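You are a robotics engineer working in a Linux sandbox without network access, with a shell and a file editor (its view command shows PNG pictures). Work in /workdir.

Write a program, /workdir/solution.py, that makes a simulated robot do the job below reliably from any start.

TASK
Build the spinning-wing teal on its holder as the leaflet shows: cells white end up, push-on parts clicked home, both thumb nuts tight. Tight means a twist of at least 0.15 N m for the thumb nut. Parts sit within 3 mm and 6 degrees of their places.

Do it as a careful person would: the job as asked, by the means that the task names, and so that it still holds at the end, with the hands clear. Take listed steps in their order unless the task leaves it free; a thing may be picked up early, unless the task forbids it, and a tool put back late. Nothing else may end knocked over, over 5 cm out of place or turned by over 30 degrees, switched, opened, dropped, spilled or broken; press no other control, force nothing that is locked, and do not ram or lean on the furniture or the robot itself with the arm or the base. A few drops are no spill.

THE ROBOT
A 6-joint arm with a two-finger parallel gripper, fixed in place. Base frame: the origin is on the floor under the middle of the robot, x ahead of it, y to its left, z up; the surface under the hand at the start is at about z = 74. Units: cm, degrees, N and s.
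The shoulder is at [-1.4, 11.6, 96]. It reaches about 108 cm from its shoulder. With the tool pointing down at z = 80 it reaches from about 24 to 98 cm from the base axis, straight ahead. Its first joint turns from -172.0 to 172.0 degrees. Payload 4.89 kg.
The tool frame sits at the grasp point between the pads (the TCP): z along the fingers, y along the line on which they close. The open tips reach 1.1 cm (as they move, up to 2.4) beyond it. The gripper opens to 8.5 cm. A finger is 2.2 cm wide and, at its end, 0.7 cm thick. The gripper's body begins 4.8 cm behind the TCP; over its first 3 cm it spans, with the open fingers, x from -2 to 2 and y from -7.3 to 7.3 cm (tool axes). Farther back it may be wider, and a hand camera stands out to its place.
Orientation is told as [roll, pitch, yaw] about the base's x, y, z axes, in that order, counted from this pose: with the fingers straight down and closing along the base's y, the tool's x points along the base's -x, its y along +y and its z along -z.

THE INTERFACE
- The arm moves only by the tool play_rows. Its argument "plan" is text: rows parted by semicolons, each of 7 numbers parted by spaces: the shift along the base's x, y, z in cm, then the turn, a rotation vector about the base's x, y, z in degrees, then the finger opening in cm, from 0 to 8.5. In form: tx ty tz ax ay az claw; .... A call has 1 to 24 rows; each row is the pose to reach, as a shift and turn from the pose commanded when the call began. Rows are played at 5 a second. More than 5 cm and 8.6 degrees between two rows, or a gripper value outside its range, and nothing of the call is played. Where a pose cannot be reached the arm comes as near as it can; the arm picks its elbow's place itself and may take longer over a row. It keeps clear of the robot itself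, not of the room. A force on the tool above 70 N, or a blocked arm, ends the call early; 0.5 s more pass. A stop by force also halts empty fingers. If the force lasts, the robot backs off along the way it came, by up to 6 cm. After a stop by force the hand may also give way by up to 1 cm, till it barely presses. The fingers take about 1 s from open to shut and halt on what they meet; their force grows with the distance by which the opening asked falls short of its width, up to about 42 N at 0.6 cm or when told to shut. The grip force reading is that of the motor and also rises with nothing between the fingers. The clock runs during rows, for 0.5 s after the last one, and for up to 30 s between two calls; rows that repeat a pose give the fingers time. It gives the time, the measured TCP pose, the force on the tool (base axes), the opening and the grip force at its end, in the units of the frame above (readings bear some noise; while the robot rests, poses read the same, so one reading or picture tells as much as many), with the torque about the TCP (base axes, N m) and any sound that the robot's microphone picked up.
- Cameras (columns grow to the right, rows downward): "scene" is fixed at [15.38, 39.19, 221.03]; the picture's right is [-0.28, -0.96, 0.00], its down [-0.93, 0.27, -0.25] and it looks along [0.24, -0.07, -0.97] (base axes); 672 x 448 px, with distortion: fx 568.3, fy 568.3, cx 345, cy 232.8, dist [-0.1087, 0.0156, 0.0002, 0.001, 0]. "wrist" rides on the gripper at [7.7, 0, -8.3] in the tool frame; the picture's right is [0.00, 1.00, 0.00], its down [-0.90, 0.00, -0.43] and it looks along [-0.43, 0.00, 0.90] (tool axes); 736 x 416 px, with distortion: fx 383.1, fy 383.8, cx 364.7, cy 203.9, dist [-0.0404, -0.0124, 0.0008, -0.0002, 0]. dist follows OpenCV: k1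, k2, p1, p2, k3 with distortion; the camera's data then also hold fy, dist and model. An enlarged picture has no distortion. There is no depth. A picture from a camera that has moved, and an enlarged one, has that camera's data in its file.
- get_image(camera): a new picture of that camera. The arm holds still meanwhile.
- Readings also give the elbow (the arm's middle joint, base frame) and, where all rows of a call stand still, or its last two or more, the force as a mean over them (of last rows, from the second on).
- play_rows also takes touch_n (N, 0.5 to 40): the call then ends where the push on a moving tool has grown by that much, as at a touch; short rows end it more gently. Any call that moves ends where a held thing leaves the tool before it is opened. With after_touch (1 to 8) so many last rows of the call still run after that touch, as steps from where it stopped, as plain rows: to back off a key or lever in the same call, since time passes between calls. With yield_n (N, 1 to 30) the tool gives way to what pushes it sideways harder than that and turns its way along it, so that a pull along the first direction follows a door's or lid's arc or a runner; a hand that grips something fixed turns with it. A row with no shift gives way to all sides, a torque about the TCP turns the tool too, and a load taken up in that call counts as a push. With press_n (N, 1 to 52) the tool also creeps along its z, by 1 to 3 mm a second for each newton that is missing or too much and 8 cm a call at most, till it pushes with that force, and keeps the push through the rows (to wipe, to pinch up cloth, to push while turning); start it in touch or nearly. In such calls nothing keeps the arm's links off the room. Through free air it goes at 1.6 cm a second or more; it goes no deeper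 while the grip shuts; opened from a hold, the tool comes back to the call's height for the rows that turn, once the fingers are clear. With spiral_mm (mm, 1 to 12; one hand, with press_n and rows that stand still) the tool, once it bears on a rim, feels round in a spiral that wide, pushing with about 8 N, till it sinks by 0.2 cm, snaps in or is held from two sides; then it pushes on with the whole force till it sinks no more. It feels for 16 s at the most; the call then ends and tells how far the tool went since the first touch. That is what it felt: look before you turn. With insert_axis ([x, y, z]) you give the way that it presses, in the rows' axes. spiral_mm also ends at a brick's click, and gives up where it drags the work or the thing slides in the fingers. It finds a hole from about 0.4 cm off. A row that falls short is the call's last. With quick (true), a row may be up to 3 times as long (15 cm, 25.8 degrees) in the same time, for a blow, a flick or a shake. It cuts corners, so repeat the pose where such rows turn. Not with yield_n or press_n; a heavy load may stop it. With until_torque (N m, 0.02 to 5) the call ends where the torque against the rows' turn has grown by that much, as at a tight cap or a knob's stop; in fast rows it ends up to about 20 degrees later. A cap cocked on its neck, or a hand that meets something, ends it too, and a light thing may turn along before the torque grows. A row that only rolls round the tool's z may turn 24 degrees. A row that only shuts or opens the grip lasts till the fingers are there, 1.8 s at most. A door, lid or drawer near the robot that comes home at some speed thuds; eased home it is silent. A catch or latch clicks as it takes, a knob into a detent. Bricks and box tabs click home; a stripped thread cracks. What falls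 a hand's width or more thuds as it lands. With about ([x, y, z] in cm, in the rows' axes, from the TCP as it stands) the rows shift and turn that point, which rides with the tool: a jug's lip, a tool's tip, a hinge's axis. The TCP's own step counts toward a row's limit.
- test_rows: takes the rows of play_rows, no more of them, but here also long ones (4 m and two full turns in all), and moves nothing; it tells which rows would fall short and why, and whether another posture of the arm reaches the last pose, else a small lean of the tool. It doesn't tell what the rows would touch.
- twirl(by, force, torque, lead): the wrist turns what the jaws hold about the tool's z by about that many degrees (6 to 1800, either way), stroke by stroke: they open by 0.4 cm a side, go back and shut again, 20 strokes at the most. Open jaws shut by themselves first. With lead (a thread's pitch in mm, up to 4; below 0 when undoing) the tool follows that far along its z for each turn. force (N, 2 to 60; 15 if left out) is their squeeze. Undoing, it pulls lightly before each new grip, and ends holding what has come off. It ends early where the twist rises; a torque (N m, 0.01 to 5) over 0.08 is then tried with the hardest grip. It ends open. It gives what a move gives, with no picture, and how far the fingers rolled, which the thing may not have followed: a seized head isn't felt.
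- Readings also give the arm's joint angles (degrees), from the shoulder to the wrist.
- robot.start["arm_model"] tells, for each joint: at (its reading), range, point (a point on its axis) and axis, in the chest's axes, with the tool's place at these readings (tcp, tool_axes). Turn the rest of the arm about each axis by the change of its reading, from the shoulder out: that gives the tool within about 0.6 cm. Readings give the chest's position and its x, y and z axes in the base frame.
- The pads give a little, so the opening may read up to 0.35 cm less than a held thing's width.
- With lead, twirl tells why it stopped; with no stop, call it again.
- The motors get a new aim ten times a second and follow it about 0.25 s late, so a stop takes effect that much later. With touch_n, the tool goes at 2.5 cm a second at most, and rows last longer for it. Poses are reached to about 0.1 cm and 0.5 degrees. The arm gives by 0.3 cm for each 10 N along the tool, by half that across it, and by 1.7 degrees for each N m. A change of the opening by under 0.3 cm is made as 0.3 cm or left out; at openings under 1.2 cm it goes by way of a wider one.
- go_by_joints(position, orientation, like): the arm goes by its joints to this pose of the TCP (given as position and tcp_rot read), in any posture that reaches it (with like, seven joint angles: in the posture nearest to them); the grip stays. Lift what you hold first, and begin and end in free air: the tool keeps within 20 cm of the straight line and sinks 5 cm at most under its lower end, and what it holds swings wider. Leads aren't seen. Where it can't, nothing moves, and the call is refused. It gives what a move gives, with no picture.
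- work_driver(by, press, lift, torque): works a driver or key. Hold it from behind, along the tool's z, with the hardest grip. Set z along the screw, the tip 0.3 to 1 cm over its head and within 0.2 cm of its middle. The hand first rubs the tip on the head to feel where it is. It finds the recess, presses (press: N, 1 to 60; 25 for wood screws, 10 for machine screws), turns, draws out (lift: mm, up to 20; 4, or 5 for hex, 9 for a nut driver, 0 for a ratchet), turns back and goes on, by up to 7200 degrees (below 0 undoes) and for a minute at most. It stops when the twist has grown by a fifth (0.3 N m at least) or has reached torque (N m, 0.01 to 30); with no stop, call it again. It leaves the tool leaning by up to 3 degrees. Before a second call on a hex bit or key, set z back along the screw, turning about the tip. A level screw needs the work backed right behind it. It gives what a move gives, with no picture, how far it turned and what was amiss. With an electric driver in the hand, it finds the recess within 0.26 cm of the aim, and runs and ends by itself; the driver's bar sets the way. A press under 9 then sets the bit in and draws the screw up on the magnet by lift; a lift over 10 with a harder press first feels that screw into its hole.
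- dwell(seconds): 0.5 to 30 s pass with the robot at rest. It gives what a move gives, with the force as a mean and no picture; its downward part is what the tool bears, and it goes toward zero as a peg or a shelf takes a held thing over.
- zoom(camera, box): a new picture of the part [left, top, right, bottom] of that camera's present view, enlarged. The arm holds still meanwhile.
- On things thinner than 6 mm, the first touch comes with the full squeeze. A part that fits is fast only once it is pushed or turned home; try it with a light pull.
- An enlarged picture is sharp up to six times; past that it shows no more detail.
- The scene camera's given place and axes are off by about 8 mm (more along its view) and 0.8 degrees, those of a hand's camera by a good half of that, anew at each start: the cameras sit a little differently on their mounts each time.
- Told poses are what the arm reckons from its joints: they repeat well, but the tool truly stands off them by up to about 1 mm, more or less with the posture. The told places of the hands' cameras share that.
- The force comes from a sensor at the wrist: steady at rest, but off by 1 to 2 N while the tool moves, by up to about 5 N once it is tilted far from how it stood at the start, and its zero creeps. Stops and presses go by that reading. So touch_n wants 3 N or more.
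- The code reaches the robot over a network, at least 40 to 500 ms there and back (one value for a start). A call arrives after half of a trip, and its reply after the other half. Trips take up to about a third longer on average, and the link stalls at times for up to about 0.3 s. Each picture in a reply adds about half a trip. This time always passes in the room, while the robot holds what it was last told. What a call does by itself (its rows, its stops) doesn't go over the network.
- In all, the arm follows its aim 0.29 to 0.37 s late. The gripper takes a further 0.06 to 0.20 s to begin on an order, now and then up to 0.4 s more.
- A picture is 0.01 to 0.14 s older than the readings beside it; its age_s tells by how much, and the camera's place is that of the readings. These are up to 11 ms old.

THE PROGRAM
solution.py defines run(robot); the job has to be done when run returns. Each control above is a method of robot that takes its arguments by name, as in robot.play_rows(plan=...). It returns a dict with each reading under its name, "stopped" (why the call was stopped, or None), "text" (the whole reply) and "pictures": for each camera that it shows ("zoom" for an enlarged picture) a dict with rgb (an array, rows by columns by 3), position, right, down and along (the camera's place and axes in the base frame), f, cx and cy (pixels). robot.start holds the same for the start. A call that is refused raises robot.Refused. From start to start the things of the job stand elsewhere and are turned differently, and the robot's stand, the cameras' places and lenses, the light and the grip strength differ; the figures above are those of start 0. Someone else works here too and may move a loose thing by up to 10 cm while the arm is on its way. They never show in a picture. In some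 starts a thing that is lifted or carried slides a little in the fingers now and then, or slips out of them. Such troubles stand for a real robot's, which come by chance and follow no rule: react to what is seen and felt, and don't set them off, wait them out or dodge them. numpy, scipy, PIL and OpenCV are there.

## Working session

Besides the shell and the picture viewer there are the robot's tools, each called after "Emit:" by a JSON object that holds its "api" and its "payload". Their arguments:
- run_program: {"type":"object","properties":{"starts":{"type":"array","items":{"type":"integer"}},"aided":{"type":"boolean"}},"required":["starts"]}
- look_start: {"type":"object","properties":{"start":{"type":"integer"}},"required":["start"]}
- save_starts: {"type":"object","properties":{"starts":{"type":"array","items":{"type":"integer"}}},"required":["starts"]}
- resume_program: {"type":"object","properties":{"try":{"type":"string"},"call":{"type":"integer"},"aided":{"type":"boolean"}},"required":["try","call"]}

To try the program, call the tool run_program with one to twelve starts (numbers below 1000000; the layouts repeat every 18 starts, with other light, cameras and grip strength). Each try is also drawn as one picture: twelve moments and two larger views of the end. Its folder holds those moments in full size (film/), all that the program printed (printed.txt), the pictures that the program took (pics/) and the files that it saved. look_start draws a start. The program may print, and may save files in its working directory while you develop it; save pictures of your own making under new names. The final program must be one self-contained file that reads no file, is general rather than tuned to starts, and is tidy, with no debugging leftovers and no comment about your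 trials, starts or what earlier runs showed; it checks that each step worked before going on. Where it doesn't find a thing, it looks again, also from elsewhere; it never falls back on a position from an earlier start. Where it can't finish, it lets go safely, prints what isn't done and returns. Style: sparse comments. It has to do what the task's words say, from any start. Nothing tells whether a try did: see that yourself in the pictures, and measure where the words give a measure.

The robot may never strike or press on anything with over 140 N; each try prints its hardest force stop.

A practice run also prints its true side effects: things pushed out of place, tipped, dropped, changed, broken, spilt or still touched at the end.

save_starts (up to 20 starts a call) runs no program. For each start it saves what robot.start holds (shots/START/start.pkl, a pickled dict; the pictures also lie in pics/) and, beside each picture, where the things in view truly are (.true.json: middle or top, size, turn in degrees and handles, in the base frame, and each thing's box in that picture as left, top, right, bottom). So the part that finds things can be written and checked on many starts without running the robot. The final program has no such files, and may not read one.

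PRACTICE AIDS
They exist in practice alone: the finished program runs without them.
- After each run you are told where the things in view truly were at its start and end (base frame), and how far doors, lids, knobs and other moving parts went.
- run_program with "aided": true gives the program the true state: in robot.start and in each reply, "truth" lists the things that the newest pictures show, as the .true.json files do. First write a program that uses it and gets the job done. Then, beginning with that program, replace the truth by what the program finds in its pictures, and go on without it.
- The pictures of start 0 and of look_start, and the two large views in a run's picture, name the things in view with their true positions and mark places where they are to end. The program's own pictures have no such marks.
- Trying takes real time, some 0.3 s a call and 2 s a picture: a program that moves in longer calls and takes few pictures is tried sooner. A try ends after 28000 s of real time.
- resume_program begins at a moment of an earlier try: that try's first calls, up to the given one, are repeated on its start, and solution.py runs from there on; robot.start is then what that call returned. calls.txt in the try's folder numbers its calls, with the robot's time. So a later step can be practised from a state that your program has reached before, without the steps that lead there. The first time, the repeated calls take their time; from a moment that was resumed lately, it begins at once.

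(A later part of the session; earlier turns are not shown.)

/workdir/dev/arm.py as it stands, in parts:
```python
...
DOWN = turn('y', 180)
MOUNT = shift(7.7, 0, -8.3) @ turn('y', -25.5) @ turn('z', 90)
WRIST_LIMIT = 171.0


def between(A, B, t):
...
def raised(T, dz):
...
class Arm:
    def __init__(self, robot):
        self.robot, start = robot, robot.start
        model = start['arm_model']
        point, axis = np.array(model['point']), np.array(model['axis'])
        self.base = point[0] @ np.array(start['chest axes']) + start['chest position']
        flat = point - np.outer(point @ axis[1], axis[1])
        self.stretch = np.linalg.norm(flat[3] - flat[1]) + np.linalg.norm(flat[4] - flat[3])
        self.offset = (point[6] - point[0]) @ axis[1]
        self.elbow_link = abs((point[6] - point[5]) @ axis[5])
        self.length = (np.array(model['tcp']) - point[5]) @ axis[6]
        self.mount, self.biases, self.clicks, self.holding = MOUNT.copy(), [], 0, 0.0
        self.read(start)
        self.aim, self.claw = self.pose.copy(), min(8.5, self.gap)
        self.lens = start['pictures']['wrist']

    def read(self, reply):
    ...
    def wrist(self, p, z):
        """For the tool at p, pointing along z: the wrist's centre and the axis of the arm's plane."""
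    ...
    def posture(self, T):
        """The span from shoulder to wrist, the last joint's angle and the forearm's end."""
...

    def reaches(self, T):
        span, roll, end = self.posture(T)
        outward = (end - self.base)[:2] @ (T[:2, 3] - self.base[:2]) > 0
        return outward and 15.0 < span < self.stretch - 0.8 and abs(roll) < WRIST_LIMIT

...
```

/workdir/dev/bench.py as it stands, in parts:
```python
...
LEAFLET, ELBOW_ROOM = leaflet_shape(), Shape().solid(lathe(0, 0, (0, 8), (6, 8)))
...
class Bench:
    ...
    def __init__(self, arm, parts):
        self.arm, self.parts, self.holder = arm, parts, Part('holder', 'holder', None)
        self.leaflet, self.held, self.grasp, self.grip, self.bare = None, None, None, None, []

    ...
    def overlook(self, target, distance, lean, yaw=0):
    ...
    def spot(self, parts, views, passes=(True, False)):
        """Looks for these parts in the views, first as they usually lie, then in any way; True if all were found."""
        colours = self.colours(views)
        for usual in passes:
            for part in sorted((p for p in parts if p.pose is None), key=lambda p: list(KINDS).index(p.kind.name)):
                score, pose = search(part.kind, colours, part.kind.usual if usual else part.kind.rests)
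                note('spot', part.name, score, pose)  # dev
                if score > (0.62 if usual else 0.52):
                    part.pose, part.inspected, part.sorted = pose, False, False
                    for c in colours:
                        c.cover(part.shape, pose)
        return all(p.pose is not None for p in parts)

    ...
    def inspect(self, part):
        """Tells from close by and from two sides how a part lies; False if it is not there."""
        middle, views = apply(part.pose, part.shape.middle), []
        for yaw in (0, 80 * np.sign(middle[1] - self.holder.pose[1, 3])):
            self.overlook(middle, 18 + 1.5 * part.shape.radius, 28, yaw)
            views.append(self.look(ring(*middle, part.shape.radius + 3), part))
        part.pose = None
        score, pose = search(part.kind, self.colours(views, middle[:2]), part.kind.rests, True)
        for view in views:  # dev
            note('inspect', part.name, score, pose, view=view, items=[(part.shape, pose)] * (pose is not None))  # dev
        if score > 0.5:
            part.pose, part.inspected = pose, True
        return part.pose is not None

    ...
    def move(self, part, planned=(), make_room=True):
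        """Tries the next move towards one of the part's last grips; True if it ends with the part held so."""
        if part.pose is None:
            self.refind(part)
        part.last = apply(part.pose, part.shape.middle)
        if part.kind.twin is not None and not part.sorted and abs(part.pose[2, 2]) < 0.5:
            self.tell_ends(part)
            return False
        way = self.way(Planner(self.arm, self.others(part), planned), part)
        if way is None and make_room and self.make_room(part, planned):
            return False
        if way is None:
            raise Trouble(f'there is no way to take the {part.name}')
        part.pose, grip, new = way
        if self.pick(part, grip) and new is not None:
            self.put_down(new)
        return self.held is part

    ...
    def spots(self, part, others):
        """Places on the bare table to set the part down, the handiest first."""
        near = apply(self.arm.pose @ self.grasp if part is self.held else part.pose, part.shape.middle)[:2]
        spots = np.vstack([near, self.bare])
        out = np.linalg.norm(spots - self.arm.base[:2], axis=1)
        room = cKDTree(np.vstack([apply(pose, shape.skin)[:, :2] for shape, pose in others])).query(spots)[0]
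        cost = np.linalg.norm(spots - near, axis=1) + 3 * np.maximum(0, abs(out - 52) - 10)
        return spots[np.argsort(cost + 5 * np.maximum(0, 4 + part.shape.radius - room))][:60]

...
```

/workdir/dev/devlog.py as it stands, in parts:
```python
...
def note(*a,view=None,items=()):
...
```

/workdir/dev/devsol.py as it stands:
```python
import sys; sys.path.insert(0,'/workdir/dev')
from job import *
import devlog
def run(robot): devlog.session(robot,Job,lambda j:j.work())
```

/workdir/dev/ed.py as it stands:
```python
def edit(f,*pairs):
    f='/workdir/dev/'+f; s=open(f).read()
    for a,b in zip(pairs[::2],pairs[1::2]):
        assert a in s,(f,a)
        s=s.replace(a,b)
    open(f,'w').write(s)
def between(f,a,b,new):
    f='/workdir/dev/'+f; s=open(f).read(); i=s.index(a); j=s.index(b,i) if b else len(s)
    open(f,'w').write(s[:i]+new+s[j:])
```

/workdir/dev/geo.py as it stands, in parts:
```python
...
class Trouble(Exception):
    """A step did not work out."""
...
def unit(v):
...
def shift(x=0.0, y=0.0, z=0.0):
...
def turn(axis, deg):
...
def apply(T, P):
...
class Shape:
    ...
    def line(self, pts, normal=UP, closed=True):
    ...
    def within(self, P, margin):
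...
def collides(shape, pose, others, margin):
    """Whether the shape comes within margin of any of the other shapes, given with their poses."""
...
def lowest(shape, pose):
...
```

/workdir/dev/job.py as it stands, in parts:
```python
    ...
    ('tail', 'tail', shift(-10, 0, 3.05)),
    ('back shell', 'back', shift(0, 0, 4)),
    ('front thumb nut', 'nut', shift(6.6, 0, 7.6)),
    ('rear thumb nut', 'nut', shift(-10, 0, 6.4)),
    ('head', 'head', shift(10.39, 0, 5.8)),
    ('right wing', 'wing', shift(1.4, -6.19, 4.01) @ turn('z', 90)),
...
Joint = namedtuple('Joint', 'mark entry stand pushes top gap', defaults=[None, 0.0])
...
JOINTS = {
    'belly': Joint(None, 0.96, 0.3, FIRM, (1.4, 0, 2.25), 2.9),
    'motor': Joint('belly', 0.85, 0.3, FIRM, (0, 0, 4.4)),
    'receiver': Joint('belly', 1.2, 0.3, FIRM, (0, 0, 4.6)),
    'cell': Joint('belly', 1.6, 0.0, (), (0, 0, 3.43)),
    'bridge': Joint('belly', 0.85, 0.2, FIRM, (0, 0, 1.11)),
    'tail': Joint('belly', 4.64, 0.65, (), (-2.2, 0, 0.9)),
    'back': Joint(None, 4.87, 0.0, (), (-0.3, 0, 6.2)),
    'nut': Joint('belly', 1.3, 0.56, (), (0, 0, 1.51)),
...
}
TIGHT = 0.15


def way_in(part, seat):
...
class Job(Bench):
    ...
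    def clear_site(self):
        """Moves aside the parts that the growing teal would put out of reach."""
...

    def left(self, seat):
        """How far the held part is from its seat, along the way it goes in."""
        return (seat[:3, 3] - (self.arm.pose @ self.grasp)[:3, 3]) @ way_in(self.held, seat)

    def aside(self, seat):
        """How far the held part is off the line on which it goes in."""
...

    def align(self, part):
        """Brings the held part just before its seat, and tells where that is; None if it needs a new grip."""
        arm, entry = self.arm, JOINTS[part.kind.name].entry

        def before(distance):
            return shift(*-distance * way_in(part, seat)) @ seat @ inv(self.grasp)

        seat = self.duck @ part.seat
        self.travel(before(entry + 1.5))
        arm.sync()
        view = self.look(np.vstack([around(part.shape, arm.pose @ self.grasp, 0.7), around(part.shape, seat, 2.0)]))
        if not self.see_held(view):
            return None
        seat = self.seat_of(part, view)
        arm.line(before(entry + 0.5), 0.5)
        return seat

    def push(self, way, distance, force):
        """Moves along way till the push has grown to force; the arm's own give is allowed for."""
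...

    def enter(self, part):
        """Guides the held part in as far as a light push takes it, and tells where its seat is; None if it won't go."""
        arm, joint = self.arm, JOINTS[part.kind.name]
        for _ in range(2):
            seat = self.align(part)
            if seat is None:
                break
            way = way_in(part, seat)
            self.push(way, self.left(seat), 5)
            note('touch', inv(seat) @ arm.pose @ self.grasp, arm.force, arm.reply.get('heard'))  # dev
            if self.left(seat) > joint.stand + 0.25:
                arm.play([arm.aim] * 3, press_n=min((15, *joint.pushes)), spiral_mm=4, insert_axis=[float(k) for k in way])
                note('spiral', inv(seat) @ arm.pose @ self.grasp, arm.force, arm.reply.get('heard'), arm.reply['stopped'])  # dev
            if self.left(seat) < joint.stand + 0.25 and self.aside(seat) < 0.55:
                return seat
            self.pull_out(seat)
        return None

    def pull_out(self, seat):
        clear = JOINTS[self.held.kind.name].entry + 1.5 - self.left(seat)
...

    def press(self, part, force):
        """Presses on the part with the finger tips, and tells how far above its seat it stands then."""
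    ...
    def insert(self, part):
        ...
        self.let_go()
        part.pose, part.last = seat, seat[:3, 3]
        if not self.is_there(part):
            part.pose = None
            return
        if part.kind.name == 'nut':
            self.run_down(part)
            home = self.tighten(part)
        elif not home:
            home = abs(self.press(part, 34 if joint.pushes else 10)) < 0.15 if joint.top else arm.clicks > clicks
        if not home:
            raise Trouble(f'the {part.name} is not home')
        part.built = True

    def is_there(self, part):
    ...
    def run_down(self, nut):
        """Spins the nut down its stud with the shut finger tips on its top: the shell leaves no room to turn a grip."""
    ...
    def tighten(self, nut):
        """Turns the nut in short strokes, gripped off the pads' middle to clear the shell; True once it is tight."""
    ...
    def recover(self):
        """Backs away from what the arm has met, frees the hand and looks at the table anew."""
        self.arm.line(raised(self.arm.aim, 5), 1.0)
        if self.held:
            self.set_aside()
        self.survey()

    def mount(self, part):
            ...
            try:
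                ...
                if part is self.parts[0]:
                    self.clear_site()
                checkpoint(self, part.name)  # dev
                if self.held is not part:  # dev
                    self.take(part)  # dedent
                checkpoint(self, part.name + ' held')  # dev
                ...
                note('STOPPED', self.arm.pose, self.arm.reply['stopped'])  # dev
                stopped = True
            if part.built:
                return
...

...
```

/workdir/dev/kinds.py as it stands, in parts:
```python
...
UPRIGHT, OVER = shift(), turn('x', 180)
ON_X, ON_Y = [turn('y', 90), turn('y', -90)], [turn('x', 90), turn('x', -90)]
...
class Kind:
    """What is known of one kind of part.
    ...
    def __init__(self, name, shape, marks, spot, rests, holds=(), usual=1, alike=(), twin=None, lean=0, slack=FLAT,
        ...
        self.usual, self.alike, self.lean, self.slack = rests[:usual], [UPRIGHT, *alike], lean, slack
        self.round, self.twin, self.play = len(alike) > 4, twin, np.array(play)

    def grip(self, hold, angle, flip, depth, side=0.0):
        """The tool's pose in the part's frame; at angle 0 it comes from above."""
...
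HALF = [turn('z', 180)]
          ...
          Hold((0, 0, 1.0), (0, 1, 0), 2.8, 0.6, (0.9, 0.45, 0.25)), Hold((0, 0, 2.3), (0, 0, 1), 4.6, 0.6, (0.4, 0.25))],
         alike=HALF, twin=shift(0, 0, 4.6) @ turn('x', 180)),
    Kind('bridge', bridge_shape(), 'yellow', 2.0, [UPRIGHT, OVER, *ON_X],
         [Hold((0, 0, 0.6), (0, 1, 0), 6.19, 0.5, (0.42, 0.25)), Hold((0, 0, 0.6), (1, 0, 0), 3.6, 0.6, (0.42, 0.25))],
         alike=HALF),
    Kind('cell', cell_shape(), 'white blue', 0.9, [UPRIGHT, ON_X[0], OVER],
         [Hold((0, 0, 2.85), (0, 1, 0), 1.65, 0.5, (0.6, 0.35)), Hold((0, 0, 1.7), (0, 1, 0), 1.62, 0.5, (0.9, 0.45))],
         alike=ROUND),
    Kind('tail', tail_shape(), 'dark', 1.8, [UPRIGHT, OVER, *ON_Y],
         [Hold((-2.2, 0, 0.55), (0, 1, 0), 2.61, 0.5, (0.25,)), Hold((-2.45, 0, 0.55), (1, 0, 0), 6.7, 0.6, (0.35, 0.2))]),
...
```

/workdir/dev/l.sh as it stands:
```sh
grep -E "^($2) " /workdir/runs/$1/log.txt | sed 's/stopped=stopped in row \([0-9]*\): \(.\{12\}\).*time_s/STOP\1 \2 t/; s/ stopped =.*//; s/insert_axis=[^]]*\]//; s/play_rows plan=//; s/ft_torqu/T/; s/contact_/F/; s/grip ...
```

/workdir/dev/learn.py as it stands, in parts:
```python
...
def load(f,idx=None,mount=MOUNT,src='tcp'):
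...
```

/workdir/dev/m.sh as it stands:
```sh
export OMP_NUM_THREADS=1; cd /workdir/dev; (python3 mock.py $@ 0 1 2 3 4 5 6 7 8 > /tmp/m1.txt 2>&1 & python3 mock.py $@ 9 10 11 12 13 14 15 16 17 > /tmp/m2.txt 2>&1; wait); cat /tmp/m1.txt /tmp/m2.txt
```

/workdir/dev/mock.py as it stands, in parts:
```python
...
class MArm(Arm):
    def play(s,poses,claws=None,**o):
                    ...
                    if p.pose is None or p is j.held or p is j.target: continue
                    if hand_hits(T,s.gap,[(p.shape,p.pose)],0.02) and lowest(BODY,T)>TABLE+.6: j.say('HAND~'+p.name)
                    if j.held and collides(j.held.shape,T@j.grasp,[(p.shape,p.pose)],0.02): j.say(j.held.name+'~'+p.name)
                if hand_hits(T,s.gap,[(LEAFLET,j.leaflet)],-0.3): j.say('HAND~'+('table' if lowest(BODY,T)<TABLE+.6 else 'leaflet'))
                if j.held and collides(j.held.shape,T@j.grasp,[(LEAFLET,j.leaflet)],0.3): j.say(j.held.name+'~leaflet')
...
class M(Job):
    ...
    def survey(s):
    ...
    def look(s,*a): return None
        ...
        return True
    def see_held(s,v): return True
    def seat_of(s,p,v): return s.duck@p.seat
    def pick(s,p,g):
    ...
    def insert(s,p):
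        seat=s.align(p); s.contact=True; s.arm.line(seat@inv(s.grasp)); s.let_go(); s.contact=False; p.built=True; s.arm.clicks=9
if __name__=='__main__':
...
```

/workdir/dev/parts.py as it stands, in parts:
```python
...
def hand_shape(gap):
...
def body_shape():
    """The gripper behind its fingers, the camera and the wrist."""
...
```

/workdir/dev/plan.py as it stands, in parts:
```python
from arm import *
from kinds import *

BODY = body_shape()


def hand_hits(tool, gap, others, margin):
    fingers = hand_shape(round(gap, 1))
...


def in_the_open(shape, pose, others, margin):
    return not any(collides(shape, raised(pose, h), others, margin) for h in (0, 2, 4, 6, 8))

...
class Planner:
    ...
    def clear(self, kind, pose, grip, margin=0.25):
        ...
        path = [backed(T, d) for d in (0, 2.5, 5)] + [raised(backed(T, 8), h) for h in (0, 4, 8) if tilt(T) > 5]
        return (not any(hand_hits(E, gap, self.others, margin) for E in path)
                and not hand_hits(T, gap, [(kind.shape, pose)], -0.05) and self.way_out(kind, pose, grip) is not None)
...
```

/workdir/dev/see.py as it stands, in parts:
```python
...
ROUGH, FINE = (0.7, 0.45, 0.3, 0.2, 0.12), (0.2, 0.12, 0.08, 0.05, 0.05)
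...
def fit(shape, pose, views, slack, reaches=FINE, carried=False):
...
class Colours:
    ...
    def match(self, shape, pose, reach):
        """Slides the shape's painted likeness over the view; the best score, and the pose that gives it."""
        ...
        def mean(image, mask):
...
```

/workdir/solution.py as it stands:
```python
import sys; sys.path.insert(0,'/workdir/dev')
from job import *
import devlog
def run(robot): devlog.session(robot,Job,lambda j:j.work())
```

```bash
cd /workdir; for r in 029_start2 029_start3 029_start5 029_start10 029_start12 029_start13 029_start15 029_start6; do echo == $r; grep -a ' calib ' runs/$r/notes.txt | cut -c1-150; sed -n '/held belly/,/placed belly/p' runs/$r/notes.txt | grep -a 'touch\|push\|spiral\|press\|placed' | head -5| cut -c1-110; done; for r in 029_start2 029_start3 029_start5 029_start10 029_start15; do sed -n '/held back/,/placed back/p' runs/$r/notes.txt | grep -a 'touch\|push\|spiral\|press\|placed' | cut -c1-110; done
```

```text
== 029_start2
21 calib [0.85 0.91] <0.41 -0.02 0.29|-0.2 0.1 -0.2> <61.83 28.99 74.07|-0.0 -0.1 -180.0>
50 touch <-0.01 0.04 0.08|-0.1 0.0 -0.2> [-0.40 0.90 -2.00] None
51 push 24 <-0.01 -0.00 -0.05|-0.1 0.1 -0.2> [-1.90 -1.50 -2.10] snap
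55 placed belly shell 0.88 <-0.00 -0.03 -0.05|-0.1 0.1 -0.1> #7
== 029_start3
21 calib [0.86 0.90] <0.09 0.12 -0.16|0.0 0.7 0.3> <66.73 29.02 73.99|0.2 0.2 180.0>
89 touch <-0.05 -0.02 0.14|0.2 -0.2 -0.0> [-0.60 -0.50 -1.70] None
90 push 24 <-0.06 -0.03 0.04|-0.1 0.2 -0.0> [-1.10 -1.40 1.20] None
92 push 32 <-0.02 -0.00 -0.09|-0.0 0.2 -0.0> [-9.90 -3.30 28.80] snap
96 placed belly shell 0.88 <-0.03 -0.01 -0.06|-0.1 0.1 -0.0> #15
== 029_start5
21 calib [0.75 0.88] <-0.57 0.28 0.27|-0.0 0.3 -0.0> <56.89 18.94 74.07|-0.1 0.2 180.0>
31 touch <-0.03 -0.03 0.15|-0.4 -0.1 -0.0> [-1.20 -1.10 -0.60] None
32 push 24 <0.03 -0.02 -0.06|-0.2 0.1 -0.0> [-2.30 -0.50 0.70] snap
36 placed belly shell 0.85 <0.02 -0.03 -0.03|-0.1 0.1 0.0> #3
== 029_start10
21 calib [0.82 0.82] <0.12 0.48 -0.08|-0.2 0.1 -0.1> <56.72 14.04 74.00|-0.2 -0.2 -179.9>
79 touch <-0.03 -0.04 0.13|0.0 0.3 -0.1> [0.30 0.30 -1.80] None
80 push 24 <-0.03 0.02 -0.04|-0.1 0.3 -0.2> [-2.60 -2.30 -1.40] snap
84 placed belly shell 0.86 <-0.01 0.02 -0.06|-0.1 0.1 -0.1> #15
== 029_start12
21 calib [0.83 0.90] <-0.13 0.02 -0.07|0.0 -0.0 -0.5> <56.80 13.99 74.01|0.1 0.2 180.0>
48 touch <-0.04 -0.01 0.77|0.2 -0.1 0.0> [0.30 -0.20 -2.10] None
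49 spiral <-0.07 0.02 0.00|0.1 -1.0 2.0> [3.20 0.90 2.50] None None
50 push 24 <-0.05 0.01 0.00|0.1 -0.9 2.0> [-1.40 1.60 2.20] None
52 push 32 <-0.05 0.00 -0.05|0.1 -0.8 1.9> [-0.10 -0.20 2.30] snap
56 placed belly shell 0.89 <-0.00 0.04 -0.02|-0.1 0.1 1.2> #7
== 029_start13
21 calib [0.81 0.91] <0.07 -0.05 -0.45|-0.4 -0.1 -0.1> <51.83 9.06 74.05|-0.1 -0.1 -179.8>
41 touch <-0.02 0.02 0.76|0.1 0.3 -0.3> [0.30 0.10 -1.80] None
42 spiral <0.09 0.07 0.05|0.0 -0.0 0.6> [-1.30 9.50 8.30] None None
43 push 24 <0.06 -0.03 -0.10|-0.5 0.1 0.7> [-0.10 -0.10 0.70] snap
47 placed belly shell 0.89 <0.03 -0.01 -0.01|-0.1 0.2 0.7> #6
== 029_start15
21 calib [0.81 0.89] <0.00 -0.23 -0.36|-0.5 -0.1 -0.8> <51.80 14.01 74.03|0.2 0.2 180.0>
33 touch <0.03 0.01 0.13|0.0 -0.0 -0.0> [0.30 0.00 -2.00] None
34 push 24 <0.02 0.03 -0.05|-0.1 0.1 -0.0> [-1.80 -1.20 -0.70] snap
38 placed belly shell 0.91 <0.03 0.01 -0.03|-0.2 0.2 -0.1> #3
== 029_start6
21 calib [0.81 0.91] <0.09 -0.19 0.26|-0.1 -0.1 0.4> <66.80 9.04 74.05|0.1 0.1 180.0>
209 touch <-0.01 -0.06 -0.04|-0.0 0.1 -0.0> [0.00 1.40 0.60] None
212 placed back shell 0.78 <-0.01 -0.05 -0.04|-0.0 0.1 -0.0> #47
233 touch <-0.06 -0.06 -0.07|-0.1 0.1 -0.0> [0.40 0.00 0.70] None
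236 placed back shell 0.75 <-0.09 -0.06 -0.08|0.1 0.3 -0.1> #52
187 touch <-0.07 0.02 -0.06|0.0 0.4 -0.3> [-0.50 -1.10 0.60] None
190 placed back shell 0.71 <-0.09 0.03 -0.05|0.1 0.1 -0.2> #43
223 touch <-0.07 0.06 0.07|0.1 0.1 0.2> [-0.50 0.90 -0.60] None
226 placed back shell 0.71 <-0.06 0.03 -0.03|-0.2 0.0 0.3> #52
175 touch <-0.07 0.02 -0.01|-0.0 0.1 -0.1> [0.20 -0.60 -1.00] None
178 placed back shell 0.78 <-0.08 0.01 -0.04|-0.2 0.1 -0.0> #40
```

```bash
cd /workdir; for r in runs/028_* runs/029_*; do python3 - $r <<'E'
import sys,re
L=open(sys.argv[1]+'/notes.txt').read().split('\n'); cur=''
out=[]
for i,l in enumerate(L):
    m=re.match(r'\d+ held (.*?) [\d.]+ <',l)
    if m: cur=m.group(1)
    if ' spiral ' in l and 'back' not in cur: print(sys.argv[1][5:],cur,'|',L[i-1][:60],'|',l[:75])
E
done; python3 - <<'E'
import glob,re,numpy as np,collections
D=collections.defaultdict(list)
for f in glob.glob('/workdir/runs/029_*/notes.txt'):
    cur=''
    for l in open(f):
        m=re.match(r'\d+ held (.*?) [\d.]+ <',l)
        if m: cur=m.group(1).split()[-1] if 'shell' not in m.group(1) else m.group(1)
        m=re.match(r'\d+ touch <(.*?)>',l)
        if m: D[cur].append([float(x) for x in m.group(1).replace('|',' ').split()])
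for k,v in D.items():
    v=np.array(v); print(k,len(v),'xy mean',v[:,:2].mean(0).round(2),'z',np.sort(v[:,2] if k!='wing' else v[:,0]).round(2).tolist())
E
```

```text
028_start1 battery bridge | 153 touch <-0.02 -0.06 0.59|-0.1 -0.2 0.3> [-1.20 -0.40 -0.9 | 154 spiral <0.04 0.01 0.13|-0.5 0.2 -0.3> [1.30 0.30 2.30] None stopped in 
028_start1 head | 442 touch <-0.01 -0.01 1.11|0.2 -0.1 -0.2> [0.90 1.40 0.90]  | 443 spiral <0.09 0.00 0.44|0.8 0.2 -0.2> [1.50 0.50 2.00] None stopped in r
028_start2 receiver | 80 touch <-0.01 -0.03 1.13|-0.1 -0.1 -0.3> [0.00 0.20 0.40]  | 81 spiral <0.05 -0.01 0.02|-1.3 0.2 1.4> [0.40 1.40 0.40] None stopped in r
028_start2 head | 480 touch <0.00 -0.00 1.23|0.0 0.1 -0.1> [0.50 0.70 -0.50] N | 481 spiral <0.02 0.09 0.32|0.0 0.5 -0.0> [0.90 1.40 1.00] None stopped in r
028_start2 right wing | 497 touch <-0.73 0.01 -0.00|-0.0 -0.0 -0.1> [-0.10 0.20 -1.2 | 498 spiral <0.14 0.02 0.13|-0.2 1.1 -0.1> [0.40 2.40 -1.40] snap, pop stopp
028_start3 receiver | 107 touch <0.02 -0.02 1.22|-0.1 -0.3 -0.4> [0.00 -0.90 0.30] | 108 spiral <0.10 0.06 0.06|-0.1 0.6 0.1> [0.10 -0.10 0.90] None stopped in 
028_start4 head | 451 touch <0.03 -0.02 1.29|0.1 -0.2 0.1> [-0.90 0.50 0.00] N | 452 spiral <0.11 -0.03 0.36|0.1 0.4 0.1> [0.60 0.60 1.00] None stopped in r
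029_start10 head | 434 touch <-0.01 0.03 1.10|0.2 0.2 -0.0> [-0.30 1.00 1.30] N | 435 spiral <-0.00 0.02 0.48|-0.6 0.2 0.2> [-0.90 1.70 2.10] None stopped in
029_start12 belly shell | 48 touch <-0.04 -0.01 0.77|0.2 -0.1 0.0> [0.30 -0.20 -2.10]  | 49 spiral <-0.07 0.02 0.00|0.1 -1.0 2.0> [3.20 0.90 2.50] None None
029_start12 wing motor | 66 touch <-0.03 0.02 0.79|-0.1 -0.1 -0.3> [-0.80 0.20 0.10]  | 67 spiral <0.01 -0.03 -0.01|0.0 0.1 -0.3> [0.20 -0.70 0.60] snap stopped in
029_start12 tail | 172 touch <0.01 0.04 0.93|-0.1 0.2 0.1> [1.10 0.10 0.80] Non | 173 spiral <0.03 0.01 0.61|-0.4 0.4 1.8> [1.40 -0.10 1.70] None stopped in 
029_start13 belly shell | 41 touch <-0.02 0.02 0.76|0.1 0.3 -0.3> [0.30 0.10 -1.80] No | 42 spiral <0.09 0.07 0.05|0.0 -0.0 0.6> [-1.30 9.50 8.30] None None
029_start2 rear thumb nut | 339 touch <-0.01 0.00 1.09|-0.3 0.0 -0.3> [0.50 0.60 -0.40]  | 340 spiral <-0.06 0.05 0.51|-0.5 0.5 -0.7> [0.40 0.80 1.30] None stopped in
029_start2 head | 474 touch <0.01 0.07 1.19|0.2 -0.0 0.1> [-0.80 0.30 -0.10] N | 475 spiral <0.02 0.06 0.41|-0.3 1.0 0.1> [0.30 0.80 1.40] None stopped in r
029_start3 front thumb nut | 262 touch <-0.09 -0.03 1.18|-0.0 -0.1 0.3> [0.00 -0.40 0.40] | 263 spiral <0.05 -0.06 0.49|-0.3 -0.3 0.2> [-0.10 -0.30 0.70] None stopped 
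029_start3 head | 461 touch <-0.01 -0.03 0.95|0.2 0.4 0.2> [0.80 -0.10 -2.60]  | 462 spiral <-0.03 -0.02 0.53|-0.2 0.9 0.2> [-0.30 -0.30 1.10] None stopped 
029_start5 wing motor | 48 touch <-0.02 -0.02 0.74|-0.2 -0.3 -0.2> [-1.40 -1.10 0.20 | 49 spiral <-0.04 0.06 0.17|-1.3 4.2 -0.0> [9.60 12.30 7.10] None None
029_start5 head | 457 touch <0.05 -0.02 1.24|-0.2 -0.2 -0.0> [0.30 -1.80 -1.40 | 458 spiral <0.09 0.03 0.41|-0.1 -0.2 0.1> [1.30 -2.20 -0.40] None stopped i
belly shell 7 xy mean [-0.02 -0.  ] z [0.08, 0.13, 0.13, 0.14, 0.15, 0.76, 0.77]
motor 7 xy mean [-0.02 -0.01] z [0.09, 0.1, 0.12, 0.12, 0.12, 0.74, 0.79]
receiver 7 xy mean [-0.01  0.01] z [0.04, 0.05, 0.08, 0.08, 0.09, 0.12, 0.46]
cell 14 xy mean [-0.01 -0.  ] z [0.0, 0.01, 0.02, 0.02, 0.04, 0.05, 0.06, 0.06, 0.06, 0.06, 0.09, 0.09, 0.09, 0.11]
bridge 7 xy mean [-0.01 -0.01] z [0.1, 0.11, 0.12, 0.12, 0.12, 0.12, 0.15]
tail 6 xy mean [-0.03  0.01] z [0.53, 0.6, 0.62, 0.65, 0.68, 0.93]
back shell 11 xy mean [-0.04  0.01] z [-0.34, -0.07, -0.06, -0.04, -0.01, 0.07, 0.95, 4.31, 4.76, 4.82, 4.83]
nut 10 xy mean [-0.01  0.01] z [0.51, 0.53, 0.53, 0.54, 0.54, 0.54, 0.55, 0.57, 1.09, 1.18]
head 4 xy mean [0.01 0.01] z [0.95, 1.1, 1.19, 1.24]
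wing 8 xy mean [ 0.05 -0.  ] z [-0.0, 0.01, 0.04, 0.04, 0.05, 0.06, 0.09, 0.09]
```

```bash
cd /workdir/dev; python3 - <<'E'
from ed import *
edit('arm.py',
"""WRIST_LIMIT = 171.0
""","""WRIST_LIMIT, LINK_RADIUS = 171.0, 5.0
BODY = body_shape()
""",
"""        self.stretch = np.linalg.norm(flat[3] - flat[1]) + np.linalg.norm(flat[4] - flat[3])
""","""        self.upper, self.fore = np.linalg.norm(flat[3] - flat[1]), np.linalg.norm(flat[4] - flat[3])
        self.stretch = self.upper + self.fore
""",
"""    def reaches(self, T):
""","""    def links(self, T):
        \"\"\"Points along the upper arm, the forearm and the wrist's joints.\"\"\"
        (span, _, end), (centre, normal) = self.posture(T), self.wrist(T[:3, 3], T[:3, 2])
        along, out = unit(end - self.base), (self.upper ** 2 - self.fore ** 2 + span ** 2) / (2 * span)
        elbow = self.base + out * along + np.sqrt(max(0.0, self.upper ** 2 - out ** 2)) * np.cross(along, normal)
        side = self.offset * normal
        return np.vstack([np.linspace(self.base, elbow, 10) + side - 1.5 * UP, np.linspace(elbow - 1.5 * UP, end, 12),
                          np.linspace(end - 2 * normal, end + side, 6), np.linspace(end + side, centre, 4)])

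    def hits(self, T, gap, others, margin):
        \"\"\"Whether the hand at T, or the arm that holds it there, comes within margin of the others or the table.\"\"\"
        if lowest(BODY, T) < TABLE + 0.6 or collides(hand_shape(round(gap, 1)), T, others, margin):
            return True
        links, room = self.links(T), LINK_RADIUS + max(margin, 0.0) + 0.8
        return (collides(BODY, T, others, margin + 0.4) or links[:, 2].min() < TABLE + room
                or any(shape.within(apply(inv(at), links), room) for shape, at in others))

    def reaches(self, T):
""")
between('plan.py','BODY = body_shape()','def in_the_open','\n')
s=open('plan.py').read().replace('hand_hits(','self.arm.hits(').replace('from kinds import *\n\n\ndef','from kinds import *\n\n\ndef'); open('plan.py','w').write(s)
edit('bench.py','any(hand_hits(','any(self.arm.hits(')
edit('mock.py',"if hand_hits(T,s.gap,[(p.shape,p.pose)],0.02) and","if s.hits(T,s.gap,[(p.shape,p.pose)],0.02) and","if hand_hits(T,s.gap,[(LEAFLET","if s.hits(T,s.gap,[(LEAFLET")
E
head -12 plan.py; cat > /tmp/a.py <<'E'
import sys; sys.path.insert(0,'/workdir/dev')
from mock import *
j=M(15); j.survey(); j.duck=j.holder.pose@shift(2.2,0,4)
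oth=[(p.shape,j.duck@p.seat) for p in j.parts[:10]]
for p,r in (((57.27,31.84,83.98),None),((55.86,31.55,85.99),(-0.4,-52.8,15.4)),((54.48,31.05,83.87),(0,-54,15.1)),((53.26,30.5,84.44),(0.2,-55,14.9))):
    T=shift(*p); T[:3,:3]=Rotation.from_euler('xyz',r,degrees=True).as_matrix()@DOWN[:3,:3] if r else Rotation.from_rotvec((-20.1,134.5,4.4),degrees=True).as_matrix()
    L=j.arm.links(T)
    for rad in np.arange(2,9,0.2):
        h=[q.name for q,(sh,at) in zip(j.parts,oth) if sh.within(apply(inv(at),L),rad)]
        if h: print(p,round(rad,1),h,L[21].round(1)); break
print(j.arm.links(j.arm.pose).round(1)[[0,9,10,21,27,31]])
E
python3 /tmp/a.py
```

```text
from arm import *
from kinds import *


def in_the_open(shape, pose, others, margin):
    return not any(collides(shape, raised(pose, h), others, margin) for h in (0, 2, 4, 6, 8))


def tilt(T):
    """How far the tool leans from straight down."""
    return np.degrees(np.arccos(np.clip(-T[2, 2], -1, 1)))

(57.27, 31.84, 83.98) 7.8 ['front thumb nut'] [39.  12.9 94.4]
(55.86, 31.55, 85.99) 7.2 ['back shell'] [36.4 11.9 92.7]
(54.48, 31.05, 83.87) 5.8 ['back shell'] [34.9 11.3 90. ]
(53.26, 30.5, 84.44) 6.8 ['back shell'] [33.6 10.7 90.1]
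[[ -5.1   7.5  94.5]
 [ -2.6  11.3 136.7]
 [  8.5   3.8 136.7]
 [ 29.5  35.  127.2]
 [ 18.4  42.4 127.2]
 [ 24.   50.7 127.2]]
```

```bash
cd /workdir; python3 - <<'E'
import pickle
t=pickle.load(open('runs/029_start15/texts.pkl','rb'))
for k in (397,398,399,407,411): print(k,t[k][:520].replace('\n',' | '))
E
sh dev/l.sh 029_start15 '39[5-9]|40[0-9]|41[0-4]' | cut -c1-200; cat runs/029_start15/printed.txt
```

```text
397 time_s: 878.3 | position: [57.27, 31.84, 83.98] | tcp_rot: [-3.8, -44.0, 18.5] | contact_force: [-1.9, -1.4, 0.9] | ft_torque: [0.05, -0.07, 0.2] | finger_gap: 7.76 | grip_force: 36.5 | joint angles: [21.4, 33.0, 0.0, 128.7, 205.6, 95.8, 2.1] | elbow: [27.3, 9.12, 131.58] | joints allow a turn about the tool's z of: [170.0, -170.0] | the forearm leant on something, up to 132 N | chest position: [0.01, 0.02, 95.98] | chest axes: [[1.0, 0.0, 0.0], [0.0, 1.0, 0.0], [0.0, 0.0, 1.0]] | hardest press of base, trunk or arm so far: 130 N | stops so f
398 time_s: 880.4 | position: [57.27, 31.85, 88.97] | tcp_rot: [-3.8, -44.0, 18.5] | contact_force: [-2.1, -0.8, 1.0] | ft_torque: [-0.02, -0.04, 0.14] | finger_gap: 7.76 | grip_force: 37.1 | joint angles: [21.4, 25.1, 0.0, 128.5, 197.5, 95.8, 2.1] | elbow: [22.51, 7.21, 134.48] | joints allow a turn about the tool's z of: [170.0, -170.0] | chest position: [0.01, 0.02, 95.98] | chest axes: [[1.0, 0.0, 0.0], [0.0, 1.0, 0.0], [0.0, 0.0, 1.0]] | hardest press of base, trunk or arm so far: 130 N | stops so far: 1
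399 time_s: 882.7 | position: [56.38, 31.75, 85.49] | tcp_rot: [-1.4, -50.9, 16.3] | contact_force: [-2.3, -1.5, 1.5] | ft_torque: [0.02, -0.01, 0.23] | finger_gap: 7.76 | grip_force: 36.7 | joint angles: [21.4, 34.4, 0.0, 131.6, 216.7, 95.4, 3.2] | elbow: [28.1, 9.41, 131.12] | joints allow a turn about the tool's z of: [170.0, -170.0] | the forearm leant on something, up to 82 N | chest position: [0.02, 0.02, 95.98] | chest axes: [[1.0, 0.0, 0.0], [0.0, 1.0, 0.0], [0.0, 0.0, 1.0]] | hardest press of base, trunk or arm so far: 130 N | stops so f
407 time_s: 899.8 | position: [54.48, 31.05, 83.87] | tcp_rot: [0.0, -54.0, 15.1] | contact_force: [-2.6, -0.7, 1.8] | ft_torque: [-0.1, 0.02, 0.14] | finger_gap: 7.76 | grip_force: 36.8 | joint angles: [21.3, 39.2, 0.0, 134.6, 227.6, 95.1, 3.7] | elbow: [30.7, 10.41, 129.01] | joints allow a turn about the tool's z of: [170.0, -170.0] | the forearm leant on something, up to 50 N | chest position: [-0.02, 0.01, 95.98] | chest axes: [[1.0, 0.0, 0.0004], [0.0, 1.0, 0.0001], [-0.0004, -0.0001, 1.0]] | hardest press of base, trunk or arm so far: 13
411 time_s: 908.0 | position: [53.26, 30.5, 84.44] | tcp_rot: [0.2, -55.0, 14.9] | contact_force: [-2.9, -1.4, 0.8] | ft_torque: [0.03, -0.07, 0.2] | finger_gap: 7.76 | grip_force: 36.4 | joint angles: [21.2, 38.6, 0.0, 136.8, 230.2, 95.0, 3.6] | elbow: [30.4, 10.21, 129.18] | joints allow a turn about the tool's z of: [170.0, -170.0] | the forearm leant on something, up to 73 N | chest position: [0.01, 0.02, 95.98] | chest axes: [[1.0, 0.0, 0.0], [0.0, 1.0, 0.0], [0.0, 0.0, 1.0]] | hardest press of base, trunk or arm so far: 130 N | stops so far
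395 3: 0 0 0 -0 0 -0 6.95 -> t=872.1 p=[58.72 32.31 76.34] r=[4.0 36.0 30.8] F=[0.9 0.0 -0.3] mean for=[0.9 -0.06 -0.34] T=[0.05 0.13 -0.11] g=7.76 
396 3: 0 0 2 -0 -0 -0 6.95 -> t=873.6 p=[58.67 32.3 78.31] r=[4.0 36.0 30.8] F=[0.9 -0.2 -1.8] T=[0.02 0.18 -0.13] g=7.76 
397 20: -1.31 -0.5 1.09 31.09 -84.86 -13.28 6.95 -> STOP17 the arm was  t=878.3 p=[57.27 31.84 83.98] r=[-3.8 -44.0 18.5] F=[-1.9 -1.4 0.9] T=[0.05 -0.07 0.2] g=7.76  the fore= hardest =130 N stops so
398 6: 0 0 5 0 0 -0 6.95 -> t=880.4 p=[57.27 31.85 88.97] r=[-3.8 -44.0 18.5] F=[-2.1 -0.8 1.0] T=[-0.02 -0.04 0.14] g=7.76  hardest =130 N stops so=1
399 6: -0.13 -0.06 -9.59 5.27 -8.85 -0.62 6.95 -> STOP4 the arm was  t=882.7 p=[56.38 31.75 85.49] r=[-1.4 -50.9 16.3] F=[-2.3 -1.5 1.5] T=[0.02 -0.01 0.23] g=7.76  the fore= hardest =130 N stops so=2
400 6: 0 0 5 0 -0 -0 6.95 -> t=884.8 p=[56.37 31.74 90.54] r=[-1.4 -50.9 16.3] F=[-3.0 -1.1 1.9] T=[-0.03 -0.02 0.15] g=7.76  hardest =130 N stops so=2
401 6: -0.05 -0.03 -11.1 1.66 -2.75 -0.19 6.95 -> STOP4 the arm was  t=887.1 p=[55.86 31.55 85.99] r=[-0.4 -52.8 15.4] F=[-3.4 -1.3 1.3] T=[0.0 -0.08 0.16] g=7.76  the fore= hardest =130 N stops so=3
402 6: 0 0 5 -0 0 -0 6.95 -> t=889.1 p=[55.85 31.47 91.03] r=[-0.4 -52.9 15.4] F=[-3.7 -1.2 2.1] T=[-0.02 -0.03 0.14] g=7.76  hardest =130 N stops so=3
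403 7: -0.02 -0.09 -11.6 0.54 -1.1 -0.08 6.95 -> STOP5 the arm was  t=891.6 p=[55.23 31.25 85.88] r=[-0.1 -53.7 15.1] F=[-2.9 -1.4 1.6] T=[0.0 0.0 0.19] g=7.76  the fore= hardest =130 N stops so=4
404 6: 0 0 5 -0 -0 0 6.95 -> t=893.6 p=[55.25 31.28 90.89] r=[-0.1 -53.7 15.1] F=[-3.4 -1.6 1.7] T=[0.01 -0.03 0.2] g=7.76  hardest =130 N stops so=4
405 6: 0.02 0.03 -11.49 0.13 -0.27 -0.02 6.95 -> STOP5 the arm was  t=896.0 p=[54.61 31.09 85.34] r=[0.0 -54.0 15.1] F=[-3.2 -1.1 1.8] T=[-0.04 0.0 0.18] g=7.76  the fore= hardest =130 N stops so=5
406 6: 0 0 5 0 -0 -0 6.95 -> t=898.0 p=[54.61 31.03 90.39] r=[-0.1 -54.0 15.1] F=[-2.9 -1.2 2.2] T=[-0.05 0.08 0.16] g=7.76  hardest =130 N stops so=5
407 7: 0 -0.06 -10.95 0 -0 -0.1 6.95 -> STOP5 the arm was  t=899.8 p=[54.48 31.05 83.87] r=[0.0 -54.0 15.1] F=[-2.6 -0.7 1.8] T=[-0.1 0.02 0.14] g=7.76  the fore= hardest =130 N stops so=6
408 6: 0 0 5 0 -0 -0 6.95 -> t=901.8 p=[54.55 31.03 88.85] r=[-0.1 -54.0 15.1] F=[-3.0 -1.3 1.2] T=[-0.01 -0.07 0.19] g=7.76  the fore= hardest =130 N stops so=6
409 6: 0.07 -0.02 -9.48 0 -0 -0.1 6.95 -> STOP4 the arm was  t=903.3 p=[54.53 30.95 83.82] r=[-0.1 -54.0 15.1] F=[-2.9 -1.7 2.1] T=[0.0 0.05 0.23] g=7.76  the fore= hardest =130 N stops so=7
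410 5: 0 -0 -4.43 0.06 0.02 -0.02 6.95 -> STOP2 the arm was  t=905.3 p=[53.91 30.63 84.76] r=[0.1 -54.4 15.0] F=[-3.2 -1.1 1.2] T=[-0.02 -0.06 0.16] g=7.76  the fore= hardest =130 N stops so=8
411 24: 0 0 -9.56 0 -0 -0 6.95 touch_n=5 -> STOP7 the arm was  t=908.0 p=[53.26 30.5 84.44] r=[0.2 -55.0 14.9] F=[-2.9 -1.4 0.8] T=[0.03 -0.07 0.2] g=7.76  the fore= hardest =130 N stops so=9
412 3: 0 0 0 -0 0 -0 8.49 -> t=909.9 p=[53.26 30.5 84.44] r=[0.2 -55.0 14.9] F=[-2.8 -1.4 1.4] mean for=[-2.94 -1.44 1.31] T=[0.01 -0.03 0.2] g=8.53  hardest =130 N stops so=9
413 7: -3.95 -1.07 2.87 -0 0 -0 8.49 -> t=912.1 p=[49.28 29.42 87.26] r=[0.2 -55.0 14.9] F=[-2.9 -1.3 1.9] T=[-0.02 -0.01 0.18] g=8.53  hardest =130 N stops so=9
414 10: 0 0 16.74 -0 0 -0 8.49 -> t=914.9 p=[49.31 29.45 104.05] r=[0.2 -54.9 14.9] F=[-2.8 -1.6 1.5] T=[-0.01 -0.03 0.21] g=8.53  hardest =130 N stops so=9
Not done: the head could not be put in its place
Not in place: head, right wing, left wing
```

```bash
cd /workdir/dev; python3 - <<'E'
from ed import *
edit('arm.py','171.0, 5.0','171.0, 6.5',
"""np.vstack([np.linspace(self.base, elbow, 10) + side - 1.5 * UP, np.linspace(elbow - 1.5 * UP, end, 12),
                          np.linspace(end - 2 * normal, end + side, 6), np.linspace(end + side, centre, 4)])""",
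"""np.vstack([np.linspace(self.base, elbow, 10) + side, np.linspace(elbow, end, 12),
                          np.linspace(end, end + side, 5), np.linspace(end + side, centre, 4)])""")
E
time sh m.sh | cut -c1-260
```

```text
0 10s 1340 moto>0@43,6 cell>0@42,24 bell moto rece36>53@69,2 rece cell brid tail back nut head44>45@57,2 head wing
1 13s 1528 tail>0@56,37 bell moto rece35>36@70,13 rece36>53@72,12 rece cell cell26>26@44,48 cell brid tail back nut head>0@58,11 head44>45@63,12 head wing
2 12s 1621 moto>0@53,13 bell moto rece36>53@66,12 rece cell cell8>8@42,50 cell brid tail back nut8>8@42,50 nut nut17>17@42,50 nut head8>8@51,11 head44>45@54,11 head wing
3 16s 1587 cell>0@46,30 tail>0@64,13 bell moto rece>0@47,14 rece44>45@50,14 rece cell brid tail back29 nut9>8@52,38 nut head27>27@70,16 head44>45@69,15 head wing
4 25s 1489 moto>0@65,4 cell>0@42,26 bell moto rece>0@68,8 rece44>45@68,6 rece cell brid tail back nut head36>54@70,4 head wing
5 18s 1419 bell moto rece44>45@58,2 rece cell brid tail>0@60,2 tail back nut nut8>8@44,48 nut head>0@60,2 head35>54@66,1 head wing
6 10s 1449 moto>0@56,-6 cell>0@50,0 tail>0@41,12 head>0@72,-3 bell moto rece44>45@45,-8 rece cell brid tail back nut head44>45@71,-4 head wing
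7 7s 1300 bell moto rece>0@54,-3 rece44>45@52,-1 rece cell brid tail>0@53,-4 tail back nut head44>45@53,-4 head wing
8 10s 1355 tail>0@48,7 bell moto4 rece>0@67,29 rece36>53@66,4 rece cell brid tail back nut head44>45@59,-4 head wing
9 10s 1515 rece36>53@66,4 bell moto rece cell brid tail>0@40,-16 tail back nut nut8>8@42,50 nut head>0@70,5 head44>45@69,5 head wing
10 12s 1471 moto>0@61,-1 cell>0@70,6 head44>45@70,-10 bell moto rece>0@33,23 rece44>45@36,24 rece cell brid tail back nut head wing
11 13s 1548 moto>0@42,22 bell moto rece27>27@46,19 rece44>45@44,20 rece cell brid9>8@42,50 brid tail back nut head>0@73,0 head35>54@78,2 head wing
12 9s 1451 moto>0@66,-2 bell moto rece>0@64,0 rece44>45@64,-2 rece cell brid tail back nut head9>8@64,-18 head44>45@66,-19 head wing
13 11s 1336 head36>54@53,49 bell4 moto rece44>45@50,-2 rece cell brid tail>0@58,-9 tail back nut head wing
14 9s 1378 bell moto rece44>45@59,10 rece cell brid tail back nut8>8@48,44 nut head>0@68,9 head44>45@67,9 head wing
15 22s 1497 rece8>8@56,27 bell moto rece36>53@54,26 rece cell brid tail>0@63,-7 tail back nut head>0@52,26 head36>54@52,28 head wing
16 8s 1365 tail>0@69,5 bell moto rece>0@64,0 rece44>45@66,0 rece cell brid tail back nut head44>45@69,6 head wing
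17 8s 1313 bell moto rece44>45@60,10 rece cell brid tail back nut nut8>8@48,44 nut head44>45@70,10 head wing
real	2m6.711s
user	3m47.451s
sys	0m4.024s
```

```bash
cd /workdir/dev; python3 - <<'E'
from ed import *
edit('kinds.py',
"""        self.round, self.twin, self.play = len(alike) > 4, twin, np.array(play)
""","""        self.round, self.twin, self.play = len(alike) > 4, twin, np.array(play)
        self.looks = [r for r in rests if twin is None or r is not OVER]
""",
"""         alike=HALF),
    Kind('cell'""","""         alike=HALF, twin=shift(0, 0, 1.11) @ OVER),
    Kind('cell'""",
"shift(0, 0, 4.6) @ turn('x', 180)","shift(0, 0, 4.6) @ OVER",
"1.8, [UPRIGHT, OVER, *ON_Y]","1.8, [UPRIGHT, *ON_Y]")
edit('bench.py',
"part.kind.usual if usual else part.kind.rests","part.kind.usual if usual else part.kind.looks",
"middle[:2]), part.kind.rests, True)","middle[:2]), part.kind.looks, True)",
"if part.kind.twin is not None and not part.sorted and","if part.kind.name == 'receiver' and not part.sorted and",
)
edit('job.py',
"('back shell', 'back', shift(0, 0, 4))","('back shell', 'back', shift(-0.05, 0, 4))",
"shift(10.39, 0, 5.8)","shift(10.34, 0, 5.8)",
"'back': Joint(None, 4.87, 0.0, ()","'back': Joint(None, 4.87, 0.9, ()",
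"""TIGHT = 0.15
""","""NUDGES = [shift(), shift(0, 0.1), shift(0, -0.1), turn('z', 0.6), turn('z', -0.6), shift(0.1), shift(-0.1)]
TIGHT = 0.15
""")
between('job.py','    def seat_of(','    def left(','''    def measure_belly(self):
        """Measures how the belly shell has come to sit on the holder, with the hand empty."""
        belly, views = self.parts[0], []
        for lean in (0, 24):
            self.overlook(apply(self.duck, (-1, 0, 4)), 30, lean)
            views.append(self.look(None, belly))
        pose, score = fit(belly.shape, self.duck, views, (0.2, 0.2, 0.05, 0.15, 0.15, 2), (0.3,) + FINE)
        for view in views:  # dev
            note('belly', score, inv(self.duck) @ pose, view=view, items=[(belly.shape, pose)])  # dev
        if score < 0.4:
            raise Trouble('the belly shell does not sit on its holder')
        self.duck = pose
        for part in self.parts:
            if part.built:
                part.pose = pose @ part.seat

    def seat_of(self, part, view):
        """The part's seat, measured from what is already built."""
        mark = next((p for p in self.parts if p.kind.name == JOINTS[part.kind.name].mark), None)
        if mark:
            pose, score = fit(mark.shape, self.duck @ mark.seat, [view], (0.15, 0.15, 0.04, 0.1, 0.1, 0.3), FINE[1:])
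            note('mark', score, inv(self.duck @ mark.seat) @ pose, view=view, items=[(mark.shape, pose), (part.shape, view.tool @ self.grasp)])  # dev
            if score > 0.4:
                return pose @ inv(mark.seat) @ part.seat
        return self.duck @ part.seat

''')
edit('job.py',"def align(self, part):","def align(self, part, nudge):","seat = self.seat_of(part, view)\n","seat = self.seat_of(part, view) @ nudge\n")
between('job.py','    def enter(','    def pull_out(','''    def stuck(self, seat):
        return self.left(seat) > JOINTS[self.held.kind.name].stand + 0.25

    def coax(self, part, seat):
        """Helps the held part over the rim of its place: by a firmer push, then by feeling round."""
        arm, way, force = self.arm, way_in(part, seat), min((14, *JOINTS[part.kind.name].pushes))
        self.push(way, self.left(seat), force)
        note('firm', inv(seat) @ arm.pose @ self.grasp, arm.force, arm.reply.get('heard'))  # dev
        if self.stuck(seat):
            arm.play([arm.aim] * 3, press_n=force, spiral_mm=4, insert_axis=[float(k) for k in way])
            note('spiral', inv(seat) @ arm.pose @ self.grasp, arm.force, arm.reply.get('heard'), arm.reply['stopped'])  # dev
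            arm.line(shift(*(arm.pose @ self.grasp - seat)[:3, 3]) @ seat @ inv(self.grasp), 0.3)

    def enter(self, part):
        """Guides the held part in as far as a light push takes it, and tells where its seat is; None if it won't go.

        The back shell is too long to be coaxed, so it is tried afresh a little to each side."""
        arm, long = self.arm, part.kind.name == 'back'
        for nudge in NUDGES if long else NUDGES[:1] * 2:
            seat = self.align(part, nudge)
            if seat is None:
                break
            self.push(way_in(part, seat), self.left(seat), 5)
            note('touch', inv(seat) @ arm.pose @ self.grasp, arm.force, arm.reply.get('heard'))  # dev
            if self.stuck(seat) and not long:
                self.coax(part, seat)
            if not self.stuck(seat) and self.aside(seat) < 0.55:
                return seat
            self.pull_out(seat)
        return None

''')
edit('job.py',
"""        part.pose, part.last = seat, seat[:3, 3]
        if not self.is_there(part):
            part.pose = None
            return
        if part.kind.name == 'nut':
            self.run_down(part)
            home = self.tighten(part)
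        elif not home:
            home = abs(self.press(part, 34 if joint.pushes else 10)) < 0.15 if joint.top else arm.clicks > clicks
        if not home:
""","""        part.pose, part.last = seat, seat[:3, 3]
        if not home and part.kind.name != 'nut':
            home = abs(self.press(part, 34 if joint.pushes else 10)) < 0.15 if joint.top else arm.clicks > clicks
        if not self.is_there(part):
            part.pose = None
            return
        if part.kind.name == 'nut':
            self.run_down(part)
            home = self.tighten(part)
        if not home:
""",
"""                    self.clear_site()
""","""                    self.clear_site()
                elif part.kind.name in ('motor', 'back') and self.held is not part:
                    self.measure_belly()
""",
"""        self.arm.line(raised(self.arm.aim, 5), 1.0)
        if self.held:
""","""        self.shunned.append(self.arm.pose[:2, 3])
        self.arm.line(raised(self.arm.aim, 5), 1.0)
        if self.held:
""",
"""                stopped = True
""","""                if len(self.shunned) > 2:
                    raise
                stopped = True
""")
edit('bench.py',
"self.grip, self.bare = None, None, None, None, []","self.grip = None, None, None, None\n        self.bare, self.shunned = [], []",
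"""        return spots[np.argsort(""","""        cost += sum(100 * (np.linalg.norm(spots - p, axis=1) < 15) for p in self.shunned)
        return spots[np.argsort(""")
edit('mock.py',"s.align(p)","s.align(p,shift())","    def see_held","    def measure_belly(s):\n        for lean in (0,24): s.overlook(apply(s.duck,(-1,0,4)),30,lean)\n    def see_held")
E
grep -n "def withdraw" -A16 job.py | head -20
```

```text
321:    def withdraw(self):
322-        """Lets go safely of what the hand still holds, and takes the hand clear."""
323-        arm = self.arm
324-        with suppress(Trouble, arm.robot.Refused):
325-            if self.held:
326-                self.set_aside()
327-        with suppress(Trouble, arm.robot.Refused):
328-            if self.held:
329-                arm.line(raised(arm.aim, TABLE - arm.aim[2, 3]), 0.4, touch_n=5)
330-                self.let_go()
331-        arm.holding = 0.0
332-        with suppress(arm.robot.Refused):
333-            arm.line(arm.drawn_in(raised(arm.aim, max(2.0, 104 - arm.aim[2, 3]))))
334-
335-    def work(self):
336-        try:
337-            self.build()
```

```bash
cd /workdir/dev; sh m.sh | grep -c 'wing$'; cat /tmp/m1.txt /tmp/m2.txt | grep '~\|TROUBLE\|REACH\|Error'; cp devsol.py ../solution.py
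```

```text
18
```

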